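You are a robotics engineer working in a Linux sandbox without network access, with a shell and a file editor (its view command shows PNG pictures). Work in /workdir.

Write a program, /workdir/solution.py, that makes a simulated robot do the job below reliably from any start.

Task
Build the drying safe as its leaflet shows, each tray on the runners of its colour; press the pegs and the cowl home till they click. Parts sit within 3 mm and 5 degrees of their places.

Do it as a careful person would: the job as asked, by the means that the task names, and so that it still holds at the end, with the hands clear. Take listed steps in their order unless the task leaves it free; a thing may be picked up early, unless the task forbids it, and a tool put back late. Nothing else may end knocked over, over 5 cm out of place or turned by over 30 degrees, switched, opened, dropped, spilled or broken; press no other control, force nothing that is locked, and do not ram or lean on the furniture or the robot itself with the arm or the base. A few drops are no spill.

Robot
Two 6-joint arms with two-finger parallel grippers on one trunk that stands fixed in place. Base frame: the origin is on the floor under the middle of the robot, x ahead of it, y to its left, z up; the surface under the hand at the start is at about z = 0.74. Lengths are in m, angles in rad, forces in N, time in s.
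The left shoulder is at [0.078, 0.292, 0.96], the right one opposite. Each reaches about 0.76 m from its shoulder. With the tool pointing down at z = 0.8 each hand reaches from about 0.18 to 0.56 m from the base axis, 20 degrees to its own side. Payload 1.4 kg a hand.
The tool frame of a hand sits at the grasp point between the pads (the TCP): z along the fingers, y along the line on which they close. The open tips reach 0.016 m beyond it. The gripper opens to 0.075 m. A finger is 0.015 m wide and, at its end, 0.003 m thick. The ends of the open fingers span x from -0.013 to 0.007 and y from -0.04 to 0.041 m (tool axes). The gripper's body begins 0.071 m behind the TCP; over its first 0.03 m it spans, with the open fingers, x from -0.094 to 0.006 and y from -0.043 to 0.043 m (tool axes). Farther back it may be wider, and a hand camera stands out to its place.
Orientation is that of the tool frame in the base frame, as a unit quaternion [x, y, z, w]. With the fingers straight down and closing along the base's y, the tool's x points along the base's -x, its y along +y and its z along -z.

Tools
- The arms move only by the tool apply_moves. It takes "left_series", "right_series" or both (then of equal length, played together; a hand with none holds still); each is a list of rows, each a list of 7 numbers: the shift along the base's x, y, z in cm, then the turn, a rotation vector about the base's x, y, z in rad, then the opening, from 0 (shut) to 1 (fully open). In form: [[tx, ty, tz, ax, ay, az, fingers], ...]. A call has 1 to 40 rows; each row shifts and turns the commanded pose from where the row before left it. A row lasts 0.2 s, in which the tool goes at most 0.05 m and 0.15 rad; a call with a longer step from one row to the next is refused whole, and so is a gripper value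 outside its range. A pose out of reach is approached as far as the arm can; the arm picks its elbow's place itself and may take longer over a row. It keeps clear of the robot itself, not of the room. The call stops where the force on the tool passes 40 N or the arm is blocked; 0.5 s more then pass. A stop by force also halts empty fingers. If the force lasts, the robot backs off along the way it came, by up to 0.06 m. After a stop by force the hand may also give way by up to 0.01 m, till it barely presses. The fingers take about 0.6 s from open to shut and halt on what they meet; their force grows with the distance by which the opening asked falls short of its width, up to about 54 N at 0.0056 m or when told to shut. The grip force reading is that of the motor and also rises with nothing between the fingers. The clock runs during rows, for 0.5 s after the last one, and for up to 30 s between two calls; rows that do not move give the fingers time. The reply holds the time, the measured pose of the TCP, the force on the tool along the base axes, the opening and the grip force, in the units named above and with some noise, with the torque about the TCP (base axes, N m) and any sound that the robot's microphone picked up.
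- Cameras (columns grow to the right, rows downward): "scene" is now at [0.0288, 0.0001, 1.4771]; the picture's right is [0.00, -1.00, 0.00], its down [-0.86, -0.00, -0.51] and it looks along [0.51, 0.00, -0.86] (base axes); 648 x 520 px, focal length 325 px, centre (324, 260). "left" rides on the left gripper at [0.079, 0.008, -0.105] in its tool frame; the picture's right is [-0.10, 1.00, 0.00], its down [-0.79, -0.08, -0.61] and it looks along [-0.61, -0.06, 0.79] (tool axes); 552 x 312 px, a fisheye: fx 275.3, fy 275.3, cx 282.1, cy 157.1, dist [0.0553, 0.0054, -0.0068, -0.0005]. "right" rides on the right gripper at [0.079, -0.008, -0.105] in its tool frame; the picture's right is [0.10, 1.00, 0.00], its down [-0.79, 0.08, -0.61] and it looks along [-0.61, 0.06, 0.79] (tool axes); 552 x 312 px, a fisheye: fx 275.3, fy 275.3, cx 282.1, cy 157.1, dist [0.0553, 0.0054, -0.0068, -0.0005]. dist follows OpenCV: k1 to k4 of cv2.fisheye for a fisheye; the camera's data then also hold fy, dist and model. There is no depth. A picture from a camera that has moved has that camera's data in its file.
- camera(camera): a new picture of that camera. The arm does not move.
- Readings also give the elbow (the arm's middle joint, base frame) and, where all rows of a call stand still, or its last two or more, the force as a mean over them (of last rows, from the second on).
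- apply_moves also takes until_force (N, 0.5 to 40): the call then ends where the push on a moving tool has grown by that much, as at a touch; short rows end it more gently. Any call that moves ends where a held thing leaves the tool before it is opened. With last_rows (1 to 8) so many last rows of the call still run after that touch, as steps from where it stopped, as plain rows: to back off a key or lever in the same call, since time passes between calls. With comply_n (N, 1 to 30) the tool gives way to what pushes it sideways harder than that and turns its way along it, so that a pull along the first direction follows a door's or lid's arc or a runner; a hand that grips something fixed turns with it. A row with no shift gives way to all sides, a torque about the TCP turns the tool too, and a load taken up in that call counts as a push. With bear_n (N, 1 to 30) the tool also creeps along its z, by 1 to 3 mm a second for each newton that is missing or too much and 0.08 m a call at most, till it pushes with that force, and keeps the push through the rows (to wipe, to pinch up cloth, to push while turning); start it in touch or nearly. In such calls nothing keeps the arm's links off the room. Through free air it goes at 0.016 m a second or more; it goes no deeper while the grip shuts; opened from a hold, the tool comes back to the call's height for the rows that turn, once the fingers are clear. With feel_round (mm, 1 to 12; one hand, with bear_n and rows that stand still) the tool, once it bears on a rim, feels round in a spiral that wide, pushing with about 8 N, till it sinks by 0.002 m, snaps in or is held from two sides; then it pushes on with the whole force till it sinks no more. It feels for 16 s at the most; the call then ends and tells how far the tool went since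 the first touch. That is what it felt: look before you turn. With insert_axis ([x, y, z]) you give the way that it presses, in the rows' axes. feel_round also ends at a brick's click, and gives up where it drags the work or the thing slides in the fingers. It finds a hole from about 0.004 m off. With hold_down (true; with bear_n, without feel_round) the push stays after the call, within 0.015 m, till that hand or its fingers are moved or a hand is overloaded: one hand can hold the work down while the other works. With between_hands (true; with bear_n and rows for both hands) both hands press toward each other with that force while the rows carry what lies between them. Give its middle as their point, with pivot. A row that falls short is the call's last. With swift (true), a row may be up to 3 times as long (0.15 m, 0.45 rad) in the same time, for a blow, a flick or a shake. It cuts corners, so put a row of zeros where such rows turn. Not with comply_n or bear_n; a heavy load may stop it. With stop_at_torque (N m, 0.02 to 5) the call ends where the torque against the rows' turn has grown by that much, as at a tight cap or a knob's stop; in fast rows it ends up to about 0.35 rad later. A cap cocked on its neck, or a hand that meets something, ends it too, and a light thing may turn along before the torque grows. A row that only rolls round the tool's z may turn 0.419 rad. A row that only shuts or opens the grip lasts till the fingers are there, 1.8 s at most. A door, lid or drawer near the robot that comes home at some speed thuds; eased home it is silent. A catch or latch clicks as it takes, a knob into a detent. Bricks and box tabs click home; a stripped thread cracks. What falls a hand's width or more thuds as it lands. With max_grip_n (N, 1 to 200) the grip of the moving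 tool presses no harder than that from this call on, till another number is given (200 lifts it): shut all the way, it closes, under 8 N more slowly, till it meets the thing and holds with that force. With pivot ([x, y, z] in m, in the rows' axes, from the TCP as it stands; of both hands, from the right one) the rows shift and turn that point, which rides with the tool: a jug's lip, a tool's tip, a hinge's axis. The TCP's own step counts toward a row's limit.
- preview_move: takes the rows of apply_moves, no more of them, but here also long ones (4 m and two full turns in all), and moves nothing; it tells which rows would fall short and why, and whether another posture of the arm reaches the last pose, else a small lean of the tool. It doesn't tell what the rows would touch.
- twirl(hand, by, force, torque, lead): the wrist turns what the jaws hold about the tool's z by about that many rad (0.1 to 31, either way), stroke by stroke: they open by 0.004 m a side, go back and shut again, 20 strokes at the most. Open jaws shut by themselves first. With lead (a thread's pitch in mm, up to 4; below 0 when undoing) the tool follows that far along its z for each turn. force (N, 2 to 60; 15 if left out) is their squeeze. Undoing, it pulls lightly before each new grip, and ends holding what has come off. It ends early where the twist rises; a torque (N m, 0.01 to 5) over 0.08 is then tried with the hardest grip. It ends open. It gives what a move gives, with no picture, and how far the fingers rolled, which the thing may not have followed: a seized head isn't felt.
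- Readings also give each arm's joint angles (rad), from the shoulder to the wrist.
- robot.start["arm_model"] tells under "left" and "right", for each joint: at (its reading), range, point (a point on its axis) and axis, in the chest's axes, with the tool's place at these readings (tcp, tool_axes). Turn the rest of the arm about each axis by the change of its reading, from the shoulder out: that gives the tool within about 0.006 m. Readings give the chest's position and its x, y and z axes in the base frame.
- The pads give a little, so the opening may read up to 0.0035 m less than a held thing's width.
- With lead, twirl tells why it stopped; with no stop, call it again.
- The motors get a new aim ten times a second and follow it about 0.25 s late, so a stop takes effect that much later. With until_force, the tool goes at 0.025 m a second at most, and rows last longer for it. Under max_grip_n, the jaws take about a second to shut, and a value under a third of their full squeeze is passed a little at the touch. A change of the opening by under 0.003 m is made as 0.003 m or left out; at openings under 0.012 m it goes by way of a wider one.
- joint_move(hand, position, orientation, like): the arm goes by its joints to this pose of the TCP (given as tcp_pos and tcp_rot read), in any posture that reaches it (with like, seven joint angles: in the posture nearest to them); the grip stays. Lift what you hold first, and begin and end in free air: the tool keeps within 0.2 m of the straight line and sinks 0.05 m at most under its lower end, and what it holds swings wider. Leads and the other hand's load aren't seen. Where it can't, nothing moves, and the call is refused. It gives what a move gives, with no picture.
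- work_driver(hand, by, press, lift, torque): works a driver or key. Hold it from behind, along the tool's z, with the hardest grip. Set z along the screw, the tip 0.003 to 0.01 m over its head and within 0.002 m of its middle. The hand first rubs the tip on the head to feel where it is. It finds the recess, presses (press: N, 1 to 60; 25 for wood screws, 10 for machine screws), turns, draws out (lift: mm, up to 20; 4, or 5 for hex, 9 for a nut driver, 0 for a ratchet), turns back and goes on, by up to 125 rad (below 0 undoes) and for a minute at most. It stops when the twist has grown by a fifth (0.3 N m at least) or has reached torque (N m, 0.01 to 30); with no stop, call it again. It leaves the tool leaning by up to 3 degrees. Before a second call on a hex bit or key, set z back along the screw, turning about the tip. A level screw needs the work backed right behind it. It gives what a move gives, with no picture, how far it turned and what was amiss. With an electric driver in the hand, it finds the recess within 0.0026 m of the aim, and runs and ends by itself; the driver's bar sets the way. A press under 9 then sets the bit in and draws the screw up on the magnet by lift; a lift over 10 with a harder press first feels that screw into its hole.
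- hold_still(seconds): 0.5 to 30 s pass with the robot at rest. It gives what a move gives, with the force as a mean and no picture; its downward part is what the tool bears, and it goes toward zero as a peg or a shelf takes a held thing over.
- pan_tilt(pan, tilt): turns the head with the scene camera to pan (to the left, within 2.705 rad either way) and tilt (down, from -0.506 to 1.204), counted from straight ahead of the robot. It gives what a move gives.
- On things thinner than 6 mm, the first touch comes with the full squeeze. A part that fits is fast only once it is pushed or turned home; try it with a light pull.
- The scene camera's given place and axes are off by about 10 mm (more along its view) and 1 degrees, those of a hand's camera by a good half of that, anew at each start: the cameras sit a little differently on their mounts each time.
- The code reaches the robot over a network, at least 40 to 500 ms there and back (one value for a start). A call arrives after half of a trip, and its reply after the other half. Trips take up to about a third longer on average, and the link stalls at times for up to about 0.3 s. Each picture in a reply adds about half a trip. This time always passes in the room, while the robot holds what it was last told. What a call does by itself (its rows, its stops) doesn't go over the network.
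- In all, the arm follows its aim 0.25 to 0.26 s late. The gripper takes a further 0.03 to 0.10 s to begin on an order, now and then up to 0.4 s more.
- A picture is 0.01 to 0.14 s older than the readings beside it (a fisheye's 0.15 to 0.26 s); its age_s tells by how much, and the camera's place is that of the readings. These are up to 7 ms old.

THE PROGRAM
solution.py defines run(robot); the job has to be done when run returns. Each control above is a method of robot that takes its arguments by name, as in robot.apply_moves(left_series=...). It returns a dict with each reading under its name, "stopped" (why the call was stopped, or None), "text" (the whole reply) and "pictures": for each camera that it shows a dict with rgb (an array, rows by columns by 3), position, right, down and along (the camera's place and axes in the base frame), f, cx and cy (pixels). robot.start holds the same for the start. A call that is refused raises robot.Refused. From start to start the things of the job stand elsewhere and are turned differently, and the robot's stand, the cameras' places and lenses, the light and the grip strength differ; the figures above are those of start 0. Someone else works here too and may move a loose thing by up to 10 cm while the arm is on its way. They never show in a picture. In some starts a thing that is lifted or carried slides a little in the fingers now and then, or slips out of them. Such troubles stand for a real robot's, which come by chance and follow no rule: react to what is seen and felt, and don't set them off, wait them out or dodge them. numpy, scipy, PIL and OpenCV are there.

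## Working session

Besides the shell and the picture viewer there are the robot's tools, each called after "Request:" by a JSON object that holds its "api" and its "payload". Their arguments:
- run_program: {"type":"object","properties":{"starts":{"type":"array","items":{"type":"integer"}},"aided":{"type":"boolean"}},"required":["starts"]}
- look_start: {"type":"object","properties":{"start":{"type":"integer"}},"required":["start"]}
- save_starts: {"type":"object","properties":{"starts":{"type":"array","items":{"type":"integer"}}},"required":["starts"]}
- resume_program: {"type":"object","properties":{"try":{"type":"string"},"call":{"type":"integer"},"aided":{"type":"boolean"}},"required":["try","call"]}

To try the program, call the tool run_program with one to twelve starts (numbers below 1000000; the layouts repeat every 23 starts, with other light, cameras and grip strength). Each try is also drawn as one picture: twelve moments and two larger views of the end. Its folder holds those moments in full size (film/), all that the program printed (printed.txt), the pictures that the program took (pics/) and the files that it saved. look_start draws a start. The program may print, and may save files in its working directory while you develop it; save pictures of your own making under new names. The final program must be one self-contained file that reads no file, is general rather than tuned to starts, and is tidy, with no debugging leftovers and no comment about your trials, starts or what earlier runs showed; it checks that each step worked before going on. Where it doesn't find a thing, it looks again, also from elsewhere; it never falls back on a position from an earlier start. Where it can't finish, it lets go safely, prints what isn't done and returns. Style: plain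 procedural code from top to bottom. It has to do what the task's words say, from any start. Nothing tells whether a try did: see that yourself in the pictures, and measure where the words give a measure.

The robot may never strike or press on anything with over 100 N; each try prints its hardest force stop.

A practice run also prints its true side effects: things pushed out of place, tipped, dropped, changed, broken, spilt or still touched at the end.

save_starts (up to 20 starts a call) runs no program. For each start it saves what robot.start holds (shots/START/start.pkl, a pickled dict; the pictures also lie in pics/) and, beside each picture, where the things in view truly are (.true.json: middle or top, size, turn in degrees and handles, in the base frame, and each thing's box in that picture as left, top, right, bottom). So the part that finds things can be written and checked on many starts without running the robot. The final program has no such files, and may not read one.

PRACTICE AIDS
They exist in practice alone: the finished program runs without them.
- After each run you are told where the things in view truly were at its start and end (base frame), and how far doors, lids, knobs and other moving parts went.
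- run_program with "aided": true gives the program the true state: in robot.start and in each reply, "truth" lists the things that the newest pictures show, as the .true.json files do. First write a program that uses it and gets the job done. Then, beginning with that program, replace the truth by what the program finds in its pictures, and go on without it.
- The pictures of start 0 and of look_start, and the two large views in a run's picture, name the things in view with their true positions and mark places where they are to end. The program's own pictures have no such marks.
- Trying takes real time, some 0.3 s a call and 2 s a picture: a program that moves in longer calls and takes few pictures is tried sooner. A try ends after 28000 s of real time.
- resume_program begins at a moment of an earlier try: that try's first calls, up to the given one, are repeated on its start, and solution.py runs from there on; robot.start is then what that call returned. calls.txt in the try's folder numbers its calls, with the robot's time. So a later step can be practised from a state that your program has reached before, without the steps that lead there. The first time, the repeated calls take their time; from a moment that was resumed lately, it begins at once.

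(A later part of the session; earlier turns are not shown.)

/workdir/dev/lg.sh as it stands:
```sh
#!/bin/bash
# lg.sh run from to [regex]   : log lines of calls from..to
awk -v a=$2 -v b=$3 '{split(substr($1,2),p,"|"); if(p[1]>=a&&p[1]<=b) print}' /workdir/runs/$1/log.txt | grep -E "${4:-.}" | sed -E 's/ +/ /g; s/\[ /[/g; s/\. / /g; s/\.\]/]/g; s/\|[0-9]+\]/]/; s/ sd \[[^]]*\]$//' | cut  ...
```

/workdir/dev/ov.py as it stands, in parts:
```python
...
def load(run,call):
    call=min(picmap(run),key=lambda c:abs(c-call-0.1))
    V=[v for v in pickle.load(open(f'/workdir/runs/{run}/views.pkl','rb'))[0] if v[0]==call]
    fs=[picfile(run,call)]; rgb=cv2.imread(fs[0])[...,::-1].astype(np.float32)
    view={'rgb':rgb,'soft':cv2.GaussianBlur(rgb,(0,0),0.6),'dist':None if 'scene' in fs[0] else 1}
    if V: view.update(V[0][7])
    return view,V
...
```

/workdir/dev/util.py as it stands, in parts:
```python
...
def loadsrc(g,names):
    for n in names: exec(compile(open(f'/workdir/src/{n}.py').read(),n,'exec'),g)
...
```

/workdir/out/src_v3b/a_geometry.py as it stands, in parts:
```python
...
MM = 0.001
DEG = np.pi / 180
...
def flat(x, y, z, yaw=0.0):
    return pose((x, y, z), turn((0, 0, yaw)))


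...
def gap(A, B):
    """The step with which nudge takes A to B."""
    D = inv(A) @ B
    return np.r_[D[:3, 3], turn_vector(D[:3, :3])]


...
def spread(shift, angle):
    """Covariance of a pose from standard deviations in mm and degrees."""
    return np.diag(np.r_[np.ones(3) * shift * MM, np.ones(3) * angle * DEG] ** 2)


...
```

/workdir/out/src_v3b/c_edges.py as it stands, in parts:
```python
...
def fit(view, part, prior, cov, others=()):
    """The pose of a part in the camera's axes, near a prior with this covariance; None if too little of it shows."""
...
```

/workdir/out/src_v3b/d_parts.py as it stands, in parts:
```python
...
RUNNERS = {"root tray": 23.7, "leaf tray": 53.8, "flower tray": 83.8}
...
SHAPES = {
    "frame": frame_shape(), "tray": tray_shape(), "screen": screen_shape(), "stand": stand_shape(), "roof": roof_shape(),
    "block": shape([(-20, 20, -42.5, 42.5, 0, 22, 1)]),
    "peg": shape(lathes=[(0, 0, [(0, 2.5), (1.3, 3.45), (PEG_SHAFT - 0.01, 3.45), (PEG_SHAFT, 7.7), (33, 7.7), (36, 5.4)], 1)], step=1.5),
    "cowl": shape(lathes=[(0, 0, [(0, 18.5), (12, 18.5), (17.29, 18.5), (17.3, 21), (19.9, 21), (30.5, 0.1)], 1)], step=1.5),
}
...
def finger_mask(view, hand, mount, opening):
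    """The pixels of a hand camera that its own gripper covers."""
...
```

```bash
cd /workdir/dev; cat ov.py | head -40; OMP_NUM_THREADS=1 python ov.py 2 620 "025_start30:96:leaf tray" "025_start30:99:leaf tray" "025_start32:103:leaf tray" "025_start32:140:leaf tray"; cat ../src/c_edges.py
```

```text
"""ov.py cols size run:call[:name[:raw]] ... -> out/a.png ; fitted edges of all things seen in that picture, cropped to name"""
from util import *
G=globals(); loadsrc(G,['a_geometry','c_edges','d_parts'])
import functools
@functools.lru_cache(None)
def picmap(run):
    calls=[int(l.split()[0]) for l in open(f'/workdir/runs/{run}/calls.txt') if l.split()[-1]=='camera']
    fs=sorted(glob.glob(f'/workdir/runs/{run}/pics/*.png'),key=lambda f:int(os.path.basename(f).split('_')[0]))
    return dict(zip(calls[::-1],fs[::-1]))
def picfile(run,call): return picmap(run)[call]
def load(run,call):
    call=min(picmap(run),key=lambda c:abs(c-call-0.1))
    V=[v for v in pickle.load(open(f'/workdir/runs/{run}/views.pkl','rb'))[0] if v[0]==call]
    fs=[picfile(run,call)]; rgb=cv2.imread(fs[0])[...,::-1].astype(np.float32)
    view={'rgb':rgb,'soft':cv2.GaussianBlur(rgb,(0,0),0.6),'dist':None if 'scene' in fs[0] else 1}
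    if V: view.update(V[0][7])
    return view,V
if __name__=='__main__':
    cols,size=int(sys.argv[1]),int(sys.argv[2]); ims=[]
    for a in sys.argv[3:]:
        a=a.split(':'); view,V=load(a[0],int(a[1])); name=a[2] if len(a)>2 else None
        V=sorted(V,key=lambda v:not(name and name in v[2])); items=[(SHAPES[v[2].split()[-1]],v[4]) for v in V]
        if len(a)>3 and items:
            p=(project(view,carry(items[0][1],items[0][0]['points']))); lo=np.maximum(p.min(0)-15,0).astype(int); hi=(p.max(0)+15).astype(int)
            im=cv2.resize(view['rgb'][lo[1]:hi[1],lo[0]:hi[0]].astype(np.uint8),None,fx=4,fy=4,interpolation=cv2.INTER_CUBIC)[::-1,::-1]
        else: im=overlay(G,view,items,3,crop=1 if name else None)
        ims.append(im)
    sheet(ims,cols,'/workdir/out/a.png',(size,size if any(':'in a[a.index(':')+1:] for a in sys.argv[3:]) else size*0.6),[a[4:] for a in sys.argv[3:]])


# ---------------------------------------------------------------- fitting shapes to pictures

def shape(boxes=(), lathes=(), holes=(), step=2.0):
    """A part made of boxes (x0, x1, y0, y1, z0, z1, paint), upright lathed pieces (x, y, [(z, radius), ...], paint)
    and round holes (x, y, z, radius), all in mm, with points along its edges."""
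    blocks = np.array([b[:6] for b in boxes], float).reshape(-1, 3, 2)
    low, high = blocks.min(2) * MM, blocks.max(2) * MM
    paints = np.array([b[6] for b in boxes], int)
    lathes = [(np.array([x, y]) * MM, np.array(profile, float) * MM, paint) for x, y, profile, paint in lathes]
    eye, points, along, out = np.eye(3), [], [], []
    corners = np.array([(1, 1), (-1, 1), (-1, -1), (1, -1)])
    for lo, hi in zip(low, high):
        for a in range(3):
            b, c = (a + 1) % 3, (a + 2) % 3
            n = max(1, int((hi[a] - lo[a]) / (step * MM)))
            around = corners[:, :1] * eye[b] + corners[:, 1:] * eye[c]
            for sign in around:
                p = (lo + hi) / 2 + sign * (hi - lo) / 2 + np.outer((np.arange(n) + 0.5) / n - 0.5, eye[a]) * (hi - lo)
                probes = (p[:, None] + around * 0.1 * MM)[:, :, None]
                fill = (((probes > low) & (probes < high)).all(-1) * (paints + 1)).max(-1)
                smooth = ((fill == fill[:, [1, 0, 3, 2]]).all(1)) | ((fill == fill[:, [3, 2, 1, 0]]).all(1))
                keep = ~smooth & (fill == 0).any(1)
                points.append(p[keep])
                along.append(np.tile(eye[a], (keep.sum(), 1)))
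                out.append(unit((fill[keep] == 0) @ around))
    circles = [(np.r_[c, z], r) for c, profile, _ in lathes for z, r in profile if r > MM]
    for centre, r in circles + [(np.array(h[:3]) * MM, h[3] * MM) for h in holes]:
        a = np.linspace(0, 2 * np.pi, max(12, int(2 * np.pi * r / (0.7 * step * MM))), endpoint=False)
        radial = np.c_[np.cos(a), np.sin(a), 0 * a]
        points.append(centre + r * radial)
        along.append(np.cross(eye[2], radial))
        out.append(radial + eye[2] * 0.7)
    return {"low": low, "high": high, "paints": paints, "lathes": lathes, "step": step * MM,
            "points": np.vstack(points), "along": np.vstack(along), "out": np.vstack(out)}


def blocked(part, points, eye):
    """Which points have the part between them and the eye; all in the part's axes."""
    ray = eye - points
    hit = np.zeros(len(points), bool)
    if len(part["low"]):
        near, far = 0.0, 1.0
        for a in range(3):
            rate = (1 / np.where(np.abs(ray[:, a]) < 1e-9, 1e-9, ray[:, a]))[:, None]
            t0, t1 = (part["low"][:, a] - points[:, a, None]) * rate, (part["high"][:, a] - points[:, a, None]) * rate
            near, far = np.maximum(near, np.minimum(t0, t1)), np.minimum(far, np.maximum(t0, t1))
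        hit |= (near < far).any(1)
    way = unit(ray)
    for centre, profile, _ in part["lathes"]:
        middle = np.r_[centre, (profile[0, 0] + profile[-1, 0]) / 2]
        size = np.hypot(profile[:, 1].max(), profile[-1, 0] - middle[2])
        t = ((middle - points) * way).sum(1)
        close = np.flatnonzero(norm(points + way * t[:, None] - middle, axis=1) < size)
        t = np.maximum(t[close, None] + np.linspace(-size, size, 50), 0)
        p = points[close, None] + way[close, None] * t[..., None]
        radius = np.interp(p[..., 2], profile[:, 0], profile[:, 1], left=0, right=0)
        hit[close] |= (norm(p[..., :2] - centre, axis=-1) < radius).any(1)
    return hit


def outlines(part, eye):
    """Points, directions and outward directions of the part's edges, with the flanks of its lathed pieces."""
    points, along, out = [part["points"]], [part["along"]], [part["out"]]
    for centre, profile, _ in part["lathes"]:
        d = eye[:2] - centre
        for (z0, r0), (z1, r1) in zip(profile[:-1], profile[1:]):
            if z1 - z0 < 0.5 * MM:
                continue
            slope = (r1 - r0) / (z1 - z0)
            cosine = (r0 + slope * (eye[2] - z0)) / (norm(d) + 1e-9)
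            if abs(cosine) > 0.98:
                continue
            n = max(1, int(np.hypot(z1 - z0, r1 - r0) / (0.6 * part["step"])))
            s = ((np.arange(n) + 0.5) / n)[:, None]
            for side in (-1, 1):
                a = np.arctan2(d[1], d[0]) + side * np.arccos(cosine)
                radial = np.array([np.cos(a), np.sin(a), 0])
                p0, p1 = np.r_[centre, z0] + r0 * radial, np.r_[centre, z1] + r1 * radial
                points.append(p0 + s * (p1 - p0))
                along.append(np.tile(unit(p1 - p0), (n, 1)))
                out.append(np.tile(unit(radial - [0, 0, slope]), (n, 1)))
    return np.vstack(points), np.vstack(along), np.vstack(out)


def seen_edges(view, part, T, others=()):
    """The edge points of a part at pose T (camera's axes) that show in a view, and their directions."""
    eye = inv(T)[:3, 3]
    points, along, out = outlines(part, eye)
    pixels = project(view, carry(T, points))
    keep = within(view["rgb"], pixels, 3) & (carry(T, points)[:, 2] > 0.02)
    keep &= norm(np.cross(along, unit(eye - points)), axis=1) > 0.15
    if "hidden" in view:
        keep[keep] = ~view["hidden"][tuple(np.round(pixels[keep, ::-1]).astype(int).T)]
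    lifted = points + 0.25 * MM * out
    keep[keep] = ~blocked(part, lifted[keep], eye)
    for other, place in others:
        keep[keep] = ~blocked(other, carry(inv(place) @ T, lifted[keep]), inv(place)[:3, 3])
    return points[keep], along[keep]


def edge_geometry(view, T, points, along):
    """Pixels and normals of edge points, and how far each moves along its normal for a step of the pose."""
    p = carry(T, points)
    pixels = project(view, p)
    rate = np.stack([(project(view, p + T[:3, a] * 1e-5) - pixels) * 1e5 for a in range(3)], -1)
    tangent = unit((rate * along[:, None]).sum(-1))
    normals = np.c_[-tangent[:, 1], tangent[:, 0]]
    shift = (rate * normals[..., None]).sum(1)
    return pixels, normals, np.c_[shift, np.cross(points, shift)]


def edge_peaks(view, pixels, normals, reach):
    """Offsets and firmness (0 where there is none) of the picture's edges along each normal, every half pixel."""
    s = np.arange(-2 * reach - 1, 2 * reach + 2) / 2
    lines = pixels[:, None] + normals[:, None] * s[:, None]
    tangent = np.c_[normals[:, 1], -normals[:, 0]][:, None]
    tones = sum(sample(view["soft"], lines + k * tangent) for k in (-1.3, 0, 1.3)) / 3
    change = tones[:, 2:] - tones[:, :-2]
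    grey = change.mean(-1, keepdims=True)
    e = np.sqrt(grey[..., 0] ** 2 + 3 * ((change - grey) ** 2).mean(-1))
    a, b, c = e[:, :-2], e[:, 1:-1], e[:, 2:]
    contrast = b / (tones[:, 2:-2].mean(-1) + 30)
    peak = (b > a) & (b >= c) & (contrast > 0.018) & within(view["rgb"], lines[:, 2:-2], 2)
    offsets = s[2:-2] + peak * 0.25 * (c - a) / np.maximum(2 * b - a - c, 1e-9)
    return offsets, peak * contrast ** 2 / (contrast ** 2 + 0.055 ** 2)


def best_steps(view, T, points, along, cov, rng, count):
    """The likeliest steps from T, found by annealed random search over how well the edges agree."""
    pixels, normals, jac = edge_geometry(view, T, points, along)
    root = np.linalg.cholesky(cov + 1e-14 * np.eye(6))
    moves = jac @ root
    sigma = max(np.sqrt((moves ** 2).sum(1).mean()), 0.5)
    reach = int(np.clip(3.5 * sigma, 5, 45))
    _, firm = edge_peaks(view, pixels, normals, reach)
    first = np.arange(len(points))[:, None] * firm.shape[1]
    values, vectors = np.linalg.eigh(moves.T @ moves / len(points))
    z = np.c_[np.zeros(6), rng.normal(size=(6, 1500))]
    blur = np.clip(sigma / 3, 1.0, 4.0)
    while True:
        table = gaussian_filter1d(firm, 2 * blur, axis=1, mode="constant") * 5 * blur
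        table = np.tanh(table)
        table = (table - gaussian_filter1d(table, 8 * blur, axis=1)).ravel()
        stride = vectors / np.sqrt(values / blur ** 2 + 3)
        for _ in range(3):
            index = np.clip(np.rint(2 * (moves @ z + reach) - 1), 0, firm.shape[1] - 1).astype(int)
            score = table[first + index].sum(0) / np.sqrt(len(points)) - 0.06 * (z ** 2).sum(0)
            z = z[:, np.argsort(-score)]
            kept = []
            left = np.ones(z.shape[1], bool)
            while left.any() and len(kept) < 12:
                kept.append(z[:, np.argmax(left)])
                left &= (values[:, None] * (vectors.T @ (z - kept[-1][:, None])) ** 2).sum(0) > (1.5 * blur) ** 2
            kept = np.array(kept).T
            z = np.c_[kept, np.repeat(kept, 50, 1) + 0.6 * stride @ rng.normal(size=(6, 50 * kept.shape[1]))]
        if blur <= 1.0:
            return (root @ kept[:, :count]).T
        blur = max(1.0, blur / 1.7)


def settle(view, T, points, along, prior, cov):
    """Draws the pose to the nearest edges. Returns it with its information matrix and the matches' firmness."""
    weight = inv(cov + 1e-14 * np.eye(6))
    rows = np.arange(len(points))
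    for width in (2.0, 1.5, 1.2, 0.9, 0.7, 0.7):
        pixels, normals, jac = edge_geometry(view, T, points, along)
        offsets, firm = edge_peaks(view, pixels, normals, 5)
        like = firm * np.exp(-0.5 * (offsets / width) ** 2)
        best = like.argmax(1)
        w, r = like[rows, best], offsets[rows, best]
        info = (jac.T * w) @ jac
        T = nudge(T, np.linalg.solve(info + weight, (jac.T * w) @ r + weight @ gap(T, prior)))
    return T, info, w, r


def fit(view, part, prior, cov, others=()):
    """The pose of a part in the camera's axes, near a prior with this covariance; None if too little of it shows."""
    rng = np.random.default_rng(0)
    points, along = seen_edges(view, part, prior, others)
    if len(points) < 15:
        return None
    some = rng.permutation(len(points))[:450]
    best = None
    for step in best_steps(view, prior, points[some], along[some], cov, rng, 4):
        T, _, w, _ = settle(view, nudge(prior, step), points[some], along[some], prior, cov)
        off = gap(prior, T)
        score = w.sum() / np.sqrt(len(w)) - 0.06 * off @ np.linalg.solve(cov + 1e-14 * np.eye(6), off)
        if best is None or score > best[0]:
            best = score, T
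    points, along = seen_edges(view, part, best[1], others)
    if len(points) < 15:
        return None
    T, info, w, r = settle(view, best[1], points, along, prior, cov)
    return {"pose": T, "info": info, "quality": w.mean(), "count": len(w)}


def bounds(part):
    """Low and high corners of boxes that enclose a part."""
    low = [np.r_[centre - profile[:, 1].max(), profile[0, 0]] for centre, profile, _ in part["lathes"]]
    high = [np.r_[centre + profile[:, 1].max(), profile[-1, 0]] for centre, profile, _ in part["lathes"]]
    return np.array([*part["low"], *low]), np.array([*part["high"], *high])


def joined(part, other, shift):
    """A part together with another one that stands shifted in its axes."""
    both = {key: np.vstack([part[key], other[key] + shift]) for key in ("low", "high", "points")}
    both.update({key: np.vstack([part[key], other[key]]) for key in ("along", "out")})
    lathes = [(centre + shift[:2], profile + [shift[2], 0], paint) for centre, profile, paint in other["lathes"]]
    return {**part, **both, "lathes": part["lathes"] + lathes}
```

View /workdir/out/a.png

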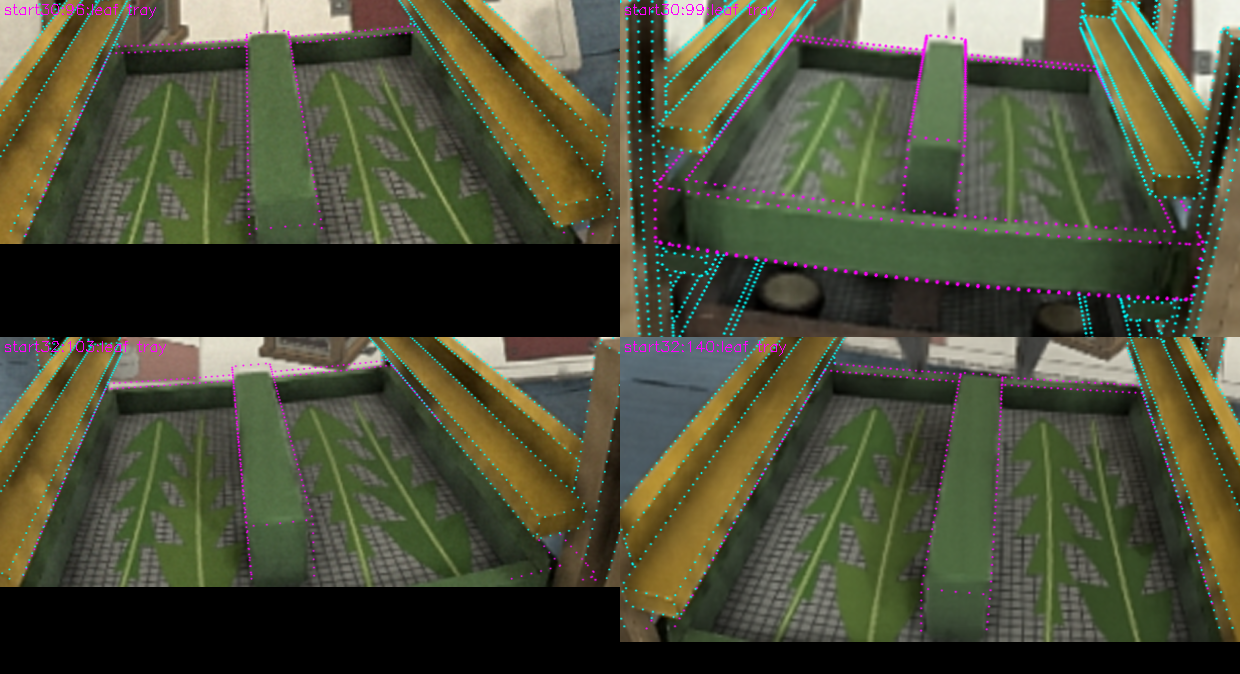

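```bash
cd /workdir/dev; cat util.py | head -30; cat > t21.py <<'E'
from ov import *
import re
loadsrc(G,['e_belief','f_arm','g_seeing','h_job'])
np.set_printoptions(precision=1,suppress=True,linewidth=200)
def mmdeg(s): return (np.asarray(s)*np.r_[[1e3]*3,[1/DEG]*3]).round(1)
rows=[]
for run in sorted(glob.glob('/workdir/runs/02[345]*')):
    r=os.path.basename(run); L=open(run+'/log.txt').read().split('\n'); ins=None; step=None; k=0
    for l in L:
        if '#### STEP' in l: step=l.split('STEP ')[1].split(' real')[0]
        if re.search(r' is_seated \w+ \w+ tray',l): ins=True; k=0
        if '=is_seated' in l: ins=False
        m=re.search(r'\[(\d+)\|.*see (\w) (\w+ tray)',l)
        if ins and m:
            call=int(m[1]); view,V=load(r,call); v=[x for x in V if x[2]==m[3]][0]; fr=[x for x in V if x[2]=='frame'][0]
            w,_=pickle.load(open(run+'/ck_end.pkl','rb')); hand=v[1]
            view['hidden']=finger_mask(view,hand,w['values'][hand+' mount'],0.019 if k==0 else 0.075)
            F=fr[4] if fr[6] else fr[3]; seat=flat(0.5*MM,0,RUNNERS[m[3]]*MM); o=[]
            for dx,dz in ((0,0),(5,0),(12,0),(0,-5)):
                P=F@seat@flat(dx*MM,0,dz*MM); cov=spread([5,1.5,0.7],[0.35,0.35,1.2])
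                f=fit(view,SHAPES['tray'],P,cov,[(SHAPES['frame'],F)])
                s=mmdeg(gap(P,f['pose'])); o.append(f"q{f['quality']:.2f} {s[0]:5.1f} {s[2]:4.1f}")
            if m[3]=='leaf tray' or k or abs(float(o[0].split()[1]))>2: print(r[4:],call,m[3][:4],k,f['count'],' | '.join(o))
            k+=1
E
OMP_NUM_THREADS=1 python t21.py
```

```text
import pickle, glob, json, sys, os, time
import numpy as np, cv2
np.set_printoptions(precision=2,suppress=True,linewidth=170)
def loadsrc(g,names):
    for n in names: exec(compile(open(f'/workdir/src/{n}.py').read(),n,'exec'),g)
def oldlog(run):
    """views of early exploration logs with the readings before them"""
    L=pickle.load(open(f'/workdir/runs/{run}/log.pkl','rb')); out=[]; last=None
    for l in L:
        if l[0]=='go': last=l[-1]
        else: out.append((l[1],l[2]['pictures'][l[1]],last,l[2].get('truth')))
    return out
def overlay(G,view,items,scale=2,crop=None,rot=True):
    im=cv2.resize(view['rgb'].clip(0,255).astype(np.uint8),None,fx=scale,fy=scale,interpolation=cv2.INTER_CUBIC)
    cols=[(255,0,255),(0,255,255),(255,0,0),(0,255,0),(0,0,255),(255,128,0)]
    allp=[]
    for k,(part,T) in enumerate(items):
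        p,a=G['seen_edges'](view,part,T,[it for j,it in enumerate(items) if j!=k])
        if len(p)==0: continue
        px=(G['project'](view,G['carry'](T,p))+0.5)*scale-0.5; allp.append(px)
        for u,v in px: cv2.circle(im,(int(round(u*16)),int(round(v*16))),int(4*scale),cols[k%6],-1,cv2.LINE_AA,4)
    if crop and allp:
        allp=np.vstack(allp if crop=='all' else allp[:1]); lo=np.maximum(allp.min(0)-12*scale,0).astype(int); hi=(allp.max(0)+12*scale).astype(int); im=im[lo[1]:hi[1],lo[0]:hi[0]]
    if rot and view['dist'] is not None: im=im[::-1,::-1]
    return np.ascontiguousarray(im)
def sheet(ims,cols,out,size=None,labels=None):
    if size: ims=[cv2.resize(i,None,fx=min(size[0]/i.shape[1],size[1]/i.shape[0]),fy=min(size[0]/i.shape[1],size[1]/i.shape[0]),interpolation=cv2.INTER_AREA) for i in ims]
    w=max(i.shape[1] for i in ims);h=max(i.shape[0] for i in ims)
    W=np.zeros((h*((len(ims)+cols-1)//cols),w*cols,3),np.uint8)
    for k,i in enumerate(ims):
start14 108 leaf 0 591 q0.53   0.4 -0.0 | q0.53  -4.6 -0.0 | q0.53 -11.5 -0.1 | q0.39   8.4  1.9
start8 62 root 0 522 q0.51  -2.4  1.0 | q0.46  -2.6  1.0 | q0.46   1.4  0.6 | q0.36   3.7 -0.4
start8 102 leaf 0 509 q0.48  -1.7  0.8 | q0.42  -1.8  0.7 | q0.44   1.5  1.7 | q0.38   6.4  1.8
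start8 105 leaf 1 598 q0.58  -1.8  0.4 | q0.58  -6.7  0.4 | q0.58 -13.7  0.3 | q0.57   3.6  2.8
start11 114 leaf 0 421 q0.51  -3.3  0.1 | q0.51  -8.3  0.1 | q0.51 -15.3  0.1 | q0.38   7.2  0.3
start11 117 leaf 1 654 q0.58  -4.0  0.5 | q0.57  -8.9  0.4 | q0.57 -15.6  0.2 | q0.53  -0.3  3.6
start11 119 leaf 2 465 q0.62  -3.2 -0.2 | q0.62  -8.2 -0.3 | q0.44  -5.8 -1.3 | q0.61  -2.0  3.3
start11 153 leaf 0 560 q0.54  -0.3  0.3 | q0.54  -5.3  0.3 | q0.54 -12.3  0.3 | q0.40   9.7 -0.1
start11 157 leaf 1 587 q0.59  -0.7  0.3 | q0.58  -5.7  0.3 | q0.58 -12.5  0.2 | q0.58   0.8  4.5
start16 98 leaf 0 464 q0.51  -1.0  0.2 | q0.51  -6.1  0.2 | q0.42  -9.0  0.7 | q0.37   5.5  2.1
start16 135 flow 0 535 q0.73  -2.6  0.3 | q0.73  -7.6  0.3 | q0.73 -14.6  0.3 | q0.55   6.1  0.5
start17 97 leaf 0 551 q0.56  -1.0  0.2 | q0.56  -6.0  0.2 | q0.46  -6.7  0.1 | q0.42   7.5  1.9
start17 135 flow 0 550 q0.66  -2.2  0.4 | q0.66  -7.2  0.4 | q0.66 -14.2  0.4 | q0.47  14.5 -1.3
start19 101 leaf 0 387 q0.45  -1.2  1.3 | q0.42  -1.5  1.3 | q0.42  -8.5  1.3 | q0.26   5.3  1.8
start21 98 leaf 0 509 q0.45  -0.5  0.2 | q0.44  -5.5  0.2 | q0.45 -12.5  0.2 | q0.35  11.7  0.4
start21 101 leaf 1 617 q0.55  -0.6 -0.0 | q0.54  -5.5 -0.1 | q0.54 -12.4 -0.1 | q0.54   1.2  3.9
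start21 103 leaf 2 485 q0.50  -0.8 -0.2 | q0.50  -5.8 -0.2 | q0.37  -2.4 -1.0 | q0.50   0.6  3.1
start22 99 leaf 0 428 q0.56  -1.6  0.3 | q0.48  -1.6  0.2 | q0.48  -8.6  0.2 | q0.40   7.3  0.2
start22 102 leaf 1 599 q0.52  -1.6  0.2 | q0.52  -6.5  0.1 | q0.52 -13.4  0.1 | q0.51   1.0  3.6
start22 104 leaf 2 489 q0.53  -1.3 -0.3 | q0.53  -6.5 -0.1 | q0.36   1.5 -0.2 | q0.53  -0.6  3.8
start23 99 leaf 0 436 q0.44  -1.5  0.1 | q0.40  -2.4  0.3 | q0.42 -12.2 -0.2 | q0.40  -6.5 -1.2
start23 102 leaf 1 644 q0.61  -1.7  0.2 | q0.61  -6.6  0.1 | q0.60 -13.6  0.1 | q0.58   0.3  4.2
start24 113 leaf 0 389 q0.58  -0.3  0.1 | q0.57  -5.3  0.1 | q0.57 -12.3  0.1 | q0.44   6.2  1.9
start25 113 leaf 0 377 q0.59  -3.2  0.3 | q0.58  -8.2  0.3 | q0.58 -15.1  0.3 | q0.42   5.3  0.8
start25 116 leaf 1 603 q0.54  -2.5  0.1 | q0.52  -7.7  0.2 | q0.52 -14.6  0.1 | q0.52   0.9  3.4
start25 118 leaf 2 426 q0.56  -2.6  0.1 | q0.57  -7.6  0.0 | q0.37   1.7 -0.3 | q0.56  -1.1  3.3
start9 119 leaf 0 489 q0.54  -0.4  0.0 | q0.52  -1.0  0.2 | q0.52  -8.0  0.1 | q0.32   7.6  1.6
start26 69 root 1 642 q0.43  -1.1  0.5 | q0.43  -5.8  0.3 | q0.44 -10.6 -0.6 | q0.42   7.8  1.3
start26 71 root 2 384 q0.43   0.2 -0.3 | q0.43  -4.8 -0.3 | q0.42  -0.8 -0.0 | q0.42   2.1  3.0
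start26 108 leaf 0 538 q0.46   0.5  0.2 | q0.46  -4.5  0.2 | q0.45 -11.5  0.2 | q0.34  11.4  0.1
start26 111 leaf 1 596 q0.50  -1.9  0.9 | q0.50  -6.8  0.9 | q0.49 -13.6  0.8 | q0.47   5.0  2.7
start26 113 leaf 2 429 q0.49   0.1 -0.0 | q0.49  -4.8 -0.1 | q0.49 -11.8 -0.1 | q0.48   1.2  3.6
start27 114 leaf 0 622 q0.57  -0.2  0.5 | q0.57  -4.8  0.3 | q0.57 -11.8  0.3 | q0.38   7.7 -1.8
start28 97 leaf 0 410 q0.62  -0.6  1.1 | q0.62  -5.6  1.1 | q0.62 -12.6  1.1 | q0.40   7.9  1.2
start29 100 leaf 0 481 q0.58   0.3  0.3 | q0.58  -4.7  0.3 | q0.58 -11.7  0.3 | q0.42  10.9  0.4
start30 96 leaf 0 363 q0.58  -0.1  0.2 | q0.58  -5.1  0.2 | q0.58 -12.0  0.1 | q0.42  10.0  0.4
start30 99 leaf 1 611 q0.60  -1.1  0.8 | q0.59  -5.2  0.4 | q0.61 -13.1  0.8 | q0.61   1.0  4.7
start30 101 leaf 2 422 q0.60   0.5 -0.2 | q0.60  -4.5 -0.2 | q0.47   2.7 -0.2 | q0.59   1.0  4.1
start30 154 leaf 0 472 q0.54   0.2  0.3 | q0.54  -4.8  0.3 | q0.37  -6.3 -0.1 | q0.47   8.7  0.4
start30 158 leaf 1 639 q0.62  -2.1  1.4 | q0.62  -7.0  1.4 | q0.61 -14.0  1.4 | q0.58   2.4  4.0
start30 160 leaf 2 450 q0.65   0.6 -0.2 | q0.65  -4.4 -0.2 | q0.65 -11.4 -0.2 | q0.64   1.2  4.0
start31 99 leaf 0 535 q0.58  -1.8  1.6 | q0.57  -6.8  1.6 | q0.48  -8.8  1.4 | q0.43   6.7  2.0
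start31 102 leaf 1 600 q0.59  -1.0  0.5 | q0.58  -5.9  0.5 | q0.59 -13.1  0.6 | q0.53   2.9  3.3
start32 103 leaf 0 455 q0.53  -0.1  0.4 | q0.50  -0.3  0.5 | q0.50  -7.3  0.5 | q0.36   9.1  1.3
start32 106 leaf 1 636 q0.61  -3.2  2.0 | q0.61  -8.1  2.0 | q0.61 -15.0  1.9 | q0.61   4.5  2.8
start32 108 leaf 2 481 q0.61   0.9 -0.5 | q0.61  -4.1 -0.5 | q0.45  -1.5 -1.4 | q0.60   1.6  3.7
start32 140 leaf 0 430 q0.55  -0.2  0.3 | q0.55  -5.1  0.3 | q0.55 -12.1  0.3 | q0.40   9.3  0.6
start32 144 leaf 1 645 q0.57  -0.5  0.4 | q0.57  -5.5  0.3 | q0.57 -12.4  0.3 | q0.56   1.8  4.1
start32 146 leaf 2 437 q0.60   0.4 -0.2 | q0.60  -4.6 -0.2 | q0.46  -1.9 -0.8 | q0.59   1.5  3.5
start33 96 leaf 0 481 q0.65  -0.0  0.5 | q0.64  -5.0  0.5 | q0.54   3.2  0.8 | q0.48   7.3  1.8
start34 123 leaf 0 466 q0.46   0.2  0.3 | q0.46  -4.8  0.3 | q0.43  -7.9 -0.1 | q0.30  -0.0 -0.4
start34 126 leaf 1 597 q0.59  -1.9  1.1 | q0.59  -6.8  1.1 | q0.59 -13.6  1.0 | q0.54   6.4  2.2
start34 128 leaf 2 429 q0.61   0.5 -0.1 | q0.61  -4.4 -0.1 | q0.47   3.3  0.3 | q0.61   1.5  3.8
start35 96 leaf 0 525 q0.61   0.2  0.3 | q0.61  -4.8  0.3 | q0.61 -11.7  0.2 | q0.45  12.4 -0.3
start36 74 root 1 595 q0.46   0.2  0.2 | q0.47  -4.8  0.2 | q0.46 -11.7  0.2 | q0.44   6.9  2.1
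start36 112 leaf 0 523 q0.52  -0.4  0.2 | q0.51  -5.4  0.2 | q0.43  -6.2  0.2 | q0.42  14.1 -0.6
start37 104 leaf 0 617 q0.50  -0.2  0.3 | q0.50  -5.1  0.2 | q0.50 -12.2  0.3 | q0.32   5.3  1.9
```

```bash
cd /workdir; grep -E "chi([0-9]{3})" runs/025*/log.txt | grep OK | grep -v tray | sed -E 's/ +/ /g; s/ sd .*//; s/runs.//; s/.log.txt//'; dev/lg.sh 025_start30 282 300 "screen|=take" | cut -c1-120;  dev/lg.sh 025_start27 42 50 | cut -c1-170; dev/lg.sh 025_start36 124 132 | cut -c1-170
```

```text
025_start29:[345|537] see l frame OK q0.74 chi104 [ 0.9 1.6 -0.5 0.2 0.2 0.2]
025_start30:[290|497] see r 2. screen OK q0.74 chi373 [ 0. -1. 0. -0.1 0. -1.2]
025_start30:[295|503] see r 2. screen OK q0.77 chi109 [ 0. -0.7 0. -0.2 0. 0.5]
025_start30:[373|635] see r roof OK q0.66 chi276 [ 0.3 0.1 -2.5 -0. -0.1 0. ]
025_start31:[170|331] see r 1. screen OK q0.69 chi202 [ 0. -0.4 0. 0.4 0. 0.7]
025_start35:[260|421] see r 2. screen OK q0.76 chi127 [ 0. 0.7 0. 0.2 0. -0.5]
025_start35:[269|432] see r 2. screen OK q0.75 chi117 [ 0. -0.5 0. 0. 0. 0.5]
[283] grasp right 2 screen
[286] see r 2 screen OK q0.66 chi4 [0 1.7 0 0.4 0 0.7]
[286] =take True
[289] see l 2 screen OK q0.63 chi21 [-2.1 -2 0.5 -0.4 -0.1 -1.5]
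[289] =observe True 2 screen [66.4 -1.5 128.8 -0.2 -0 88.8]
[290] see r 2 screen OK q0.74 chi373 [0 -1 0 -0.1 0 -1.2]
[290] =observe True 2 screen [66.5 -0.8 129.1 -0.2 -0.2 87.9]
[294] see l 2 screen OK q0.62 chi6 [-1.2 0 -0.5 0 0.5 0.4]
[295] see r 2 screen OK q0.77 chi109 [0 -0.7 0 -0.2 0 0.5]
[295] =observe True 2 screen [66.3 -0.7 116.3 -0.2 0.3 90.8]
[299] see l 2 screen OK q0.58 chi4 [-1 -0 0.5 0.1 0.1 -0.4]
[300] see r 2 screen OK q0.78 chi0 [0 -0 0 0 0 0]
[300] =observe True 2 screen [65.8 -0 118.4 0.1 0.1 89.6]
[42] move l [492 135 944] by [0 0 36] err [-0.7 -0 -4.5 0.2 0.5 -0 ] F [0.7 0.8 -0.7] op28.1
[42] find root tray
[43] move l [450 146 817] by [-41.9 11.3 -122.3] err [-0.2 1.4 3.3 -0.2 -0.5 0.2] F [-0.9 -0.6 0.8] op28.1
[44] see l root tray NO q0.23 chi5 [-14.6 5.7 1.8 0.7 0.4 0.5]
[44] spot left root tray [(0.66, 579.0, 142.0, 5), (0.56, 540.0, 136.0, 10), (0.53, 570.0, 196.0, 10)]
[44] see l root tray OK q0.69 chi1 [-2.9 3.3 0.8 -0 -0.1 1.3]
[44] =find True
[44] plan left root tray (array([-8., 0., 25]), 'pitch', 40, 'yaw', 0)
[44] take left root tray
[44] set_grip left 0.028
[45] move l [558 146 810] by [108.7 -1.9 -10.6] err [0.2 -0.8 -0.6 -0.2 -0.4 -0 ] F [-0.8 0.9 0.6] op28.1
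[46] see l root tray OK q0.70 chi7 [-1.5 3 -2.7 0.3 0.2 0.4]
[47] move l [557 148 784] by [-2 3.1 -25.3] err [0 0.5 -0.1 -0 0.1 0.2] F [-0.7 0 0.6] op28.1
[48] see l root tray OK q0.65 chi1 [0.3 0.4 -0.2 0.1 -0.1 -0 ]
[49] move l [557 148 762] by [-0.1 -0.3 -22.1] err [-0.6 -1.5 0.3 -0 -0.1 -0.4] F [0 -0.1 -0.1] op28.1
[50] move l [557 148 762] by [0.5 1.5 -0.2] err [-0.4 0 -0.6 -0.1 -0 -0.1] F [-0.5 0.3 -0.2] op28.1
[124] move l [353 125 791] by [0.5 -0.2 36 ] err [-0.3 0.7 0.1 -0.1 -0 0.1] F [0.2 0.6 0 ] op11.1
[125] see l flower tray OK q0.75 chi0 [0.6 0.1 -0 0.1 0 0.1]
[125] =grasp True
[125] =take True
[125] slide_in
[126] TEXT ['heard: thud', 'stopped in row 9 (left hand): the held thing left the tool; the commanded pose is now the measured one']
[126] move l STOPPED [376 -40 871] by [23.1 -165.8 79.4] err [-17.6 151.5 19.4 0.4 -2.3 11.8] F [-1.7 1.5 -1.1] op0.0
[126] travel FAILED
[126] =slide_in False
[126] lose left flower tray
[126] set_grip left 0.028
[128] move l [359 112 926] by [0.4 -0.1 36 ] err [1 -0.2 1.7 -0 -0.1 0 ] F [-0.3 -0.5 -1 ] op28.0
[128] find flower tray
[129] move l [319 130 811] by [-41.1 18.8 -116.7] err [-0.6 -1.3 -1.2 0.2 0 0.1] F [0.5 -1.5 0.4] op28.0
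[130] see l flower tray OK q0.79 chi2 [-1.2 14.4 -0.5 -0.1 0 0.6]
[130] =find True
[130] plan left flower tray (array([-8., 0., 25]), 'pitch', 40, 'yaw', 0)
[130] take left flower tray
[130] set_grip left 0.028
[131] move l [352 125 800] by [34.2 -3.5 -10 ] err [-0 0.1 0.6 -0.2 0.3 -0.3] F [-1.2 1.2 0.8] op28.0
[132] see l flower tray OK q0.82 chi1 [-0.7 -0.7 0.4 0.1 -0 -0 ]
```

```bash
cd /workdir; cat > dev/t22.py <<'E'
import glob,re,os,collections
out=collections.defaultdict(list)
for run in sorted(glob.glob('/workdir/runs/02[2345]*')):
    held=None
    for l in open(run+'/log.txt'):
        m=re.search(r'\] +grasp (\w+) (.*)',l)
        if m: held=m[2].strip(); hand=m[1][0]
        if re.search(r'\] +(let_go|lose)',l): held=None
        m=re.search(r'\[(\d+)\|.*see (\w) (.*) OK q(\S+) chi(\d+) \[([^]]*)\]',l)
        if m and m[3]==held:
            s=[float(x) for x in m[6].split()]
            if (abs(s[2])>2.2 or abs(s[0])>3.3) and (int(m[5])>100 or not ('tray' in held or held=='roof')): out[held.split()[-1]].append((os.path.basename(run).replace('start',''),int(m[1]),'own' if m[2]==hand else 'oth',int(m[5]),s[0],s[2]))
for k,v in out.items(): print(k,len(v),v)
E
python dev/t22.py
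```

```text
screen 6 [('023_14', 265, 'oth', 4, -0.3, -2.9), ('024_17', 188, 'oth', 6, -0.3, -3.3), ('024_23', 297, 'oth', 5, -0.6, -2.5), ('024_9', 226, 'oth', 4, 0.2, -3.0), ('025_30', 331, 'oth', 7, 0.3, -3.9), ('025_32', 273, 'oth', 8, -3.9, 0.0)]
roof 2 [('023_14', 315, 'own', 646, 0.0, -3.8), ('025_30', 373, 'own', 276, 0.3, -2.5)]
cowl 1 [('023_8', 436, 'own', 20, -3.4, 0.8)]
peg 19 [('024_21', 385, 'oth', 6, -0.9, -3.6), ('024_22', 351, 'oth', 10, 0.8, -2.6), ('024_22', 383, 'oth', 6, -1.0, -3.6), ('024_22', 392, 'oth', 6, -1.1, -2.7), ('024_23', 385, 'oth', 5, 0.5, -2.4), ('024_24', 412, 'oth', 8, -0.2, -3.0), ('024_24', 454, 'oth', 4, -1.3, -2.3), ('024_9', 364, 'oth', 5, -0.7, 2.3), ('024_9', 404, 'oth', 9, -1.9, -3.9), ('025_26', 416, 'oth', 6, -1.4, -2.7), ('025_27', 405, 'oth', 5, 0.4, -3.4), ('025_27', 409, 'oth', 14, 1.3, -4.5), ('025_27', 440, 'oth', 3, -0.6, -2.3), ('025_28', 404, 'oth', 5, -1.1, -2.3), ('025_29', 373, 'oth', 4, -1.3, 3.0), ('025_31', 377, 'oth', 9, -1.3, 3.1), ('025_31', 429, 'oth', 6, -0.9, -3.4), ('025_34', 432, 'oth', 8, -0.8, -3.9), ('025_36', 380, 'oth', 18, 4.2, -2.5)]
tray 7 [('024_24', 88, 'own', 652, -0.1, -4.1), ('024_9', 93, 'own', 618, 0.3, -3.8), ('025_28', 79, 'own', 621, 0.1, -3.7), ('025_28', 135, 'own', 2173, -5.1, -2.9), ('025_30', 75, 'own', 320, 0.3, -2.5), ('025_30', 125, 'own', 119, 13.5, -6.5), ('025_33', 43, 'own', 376, 0.0, -3.0)]
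```

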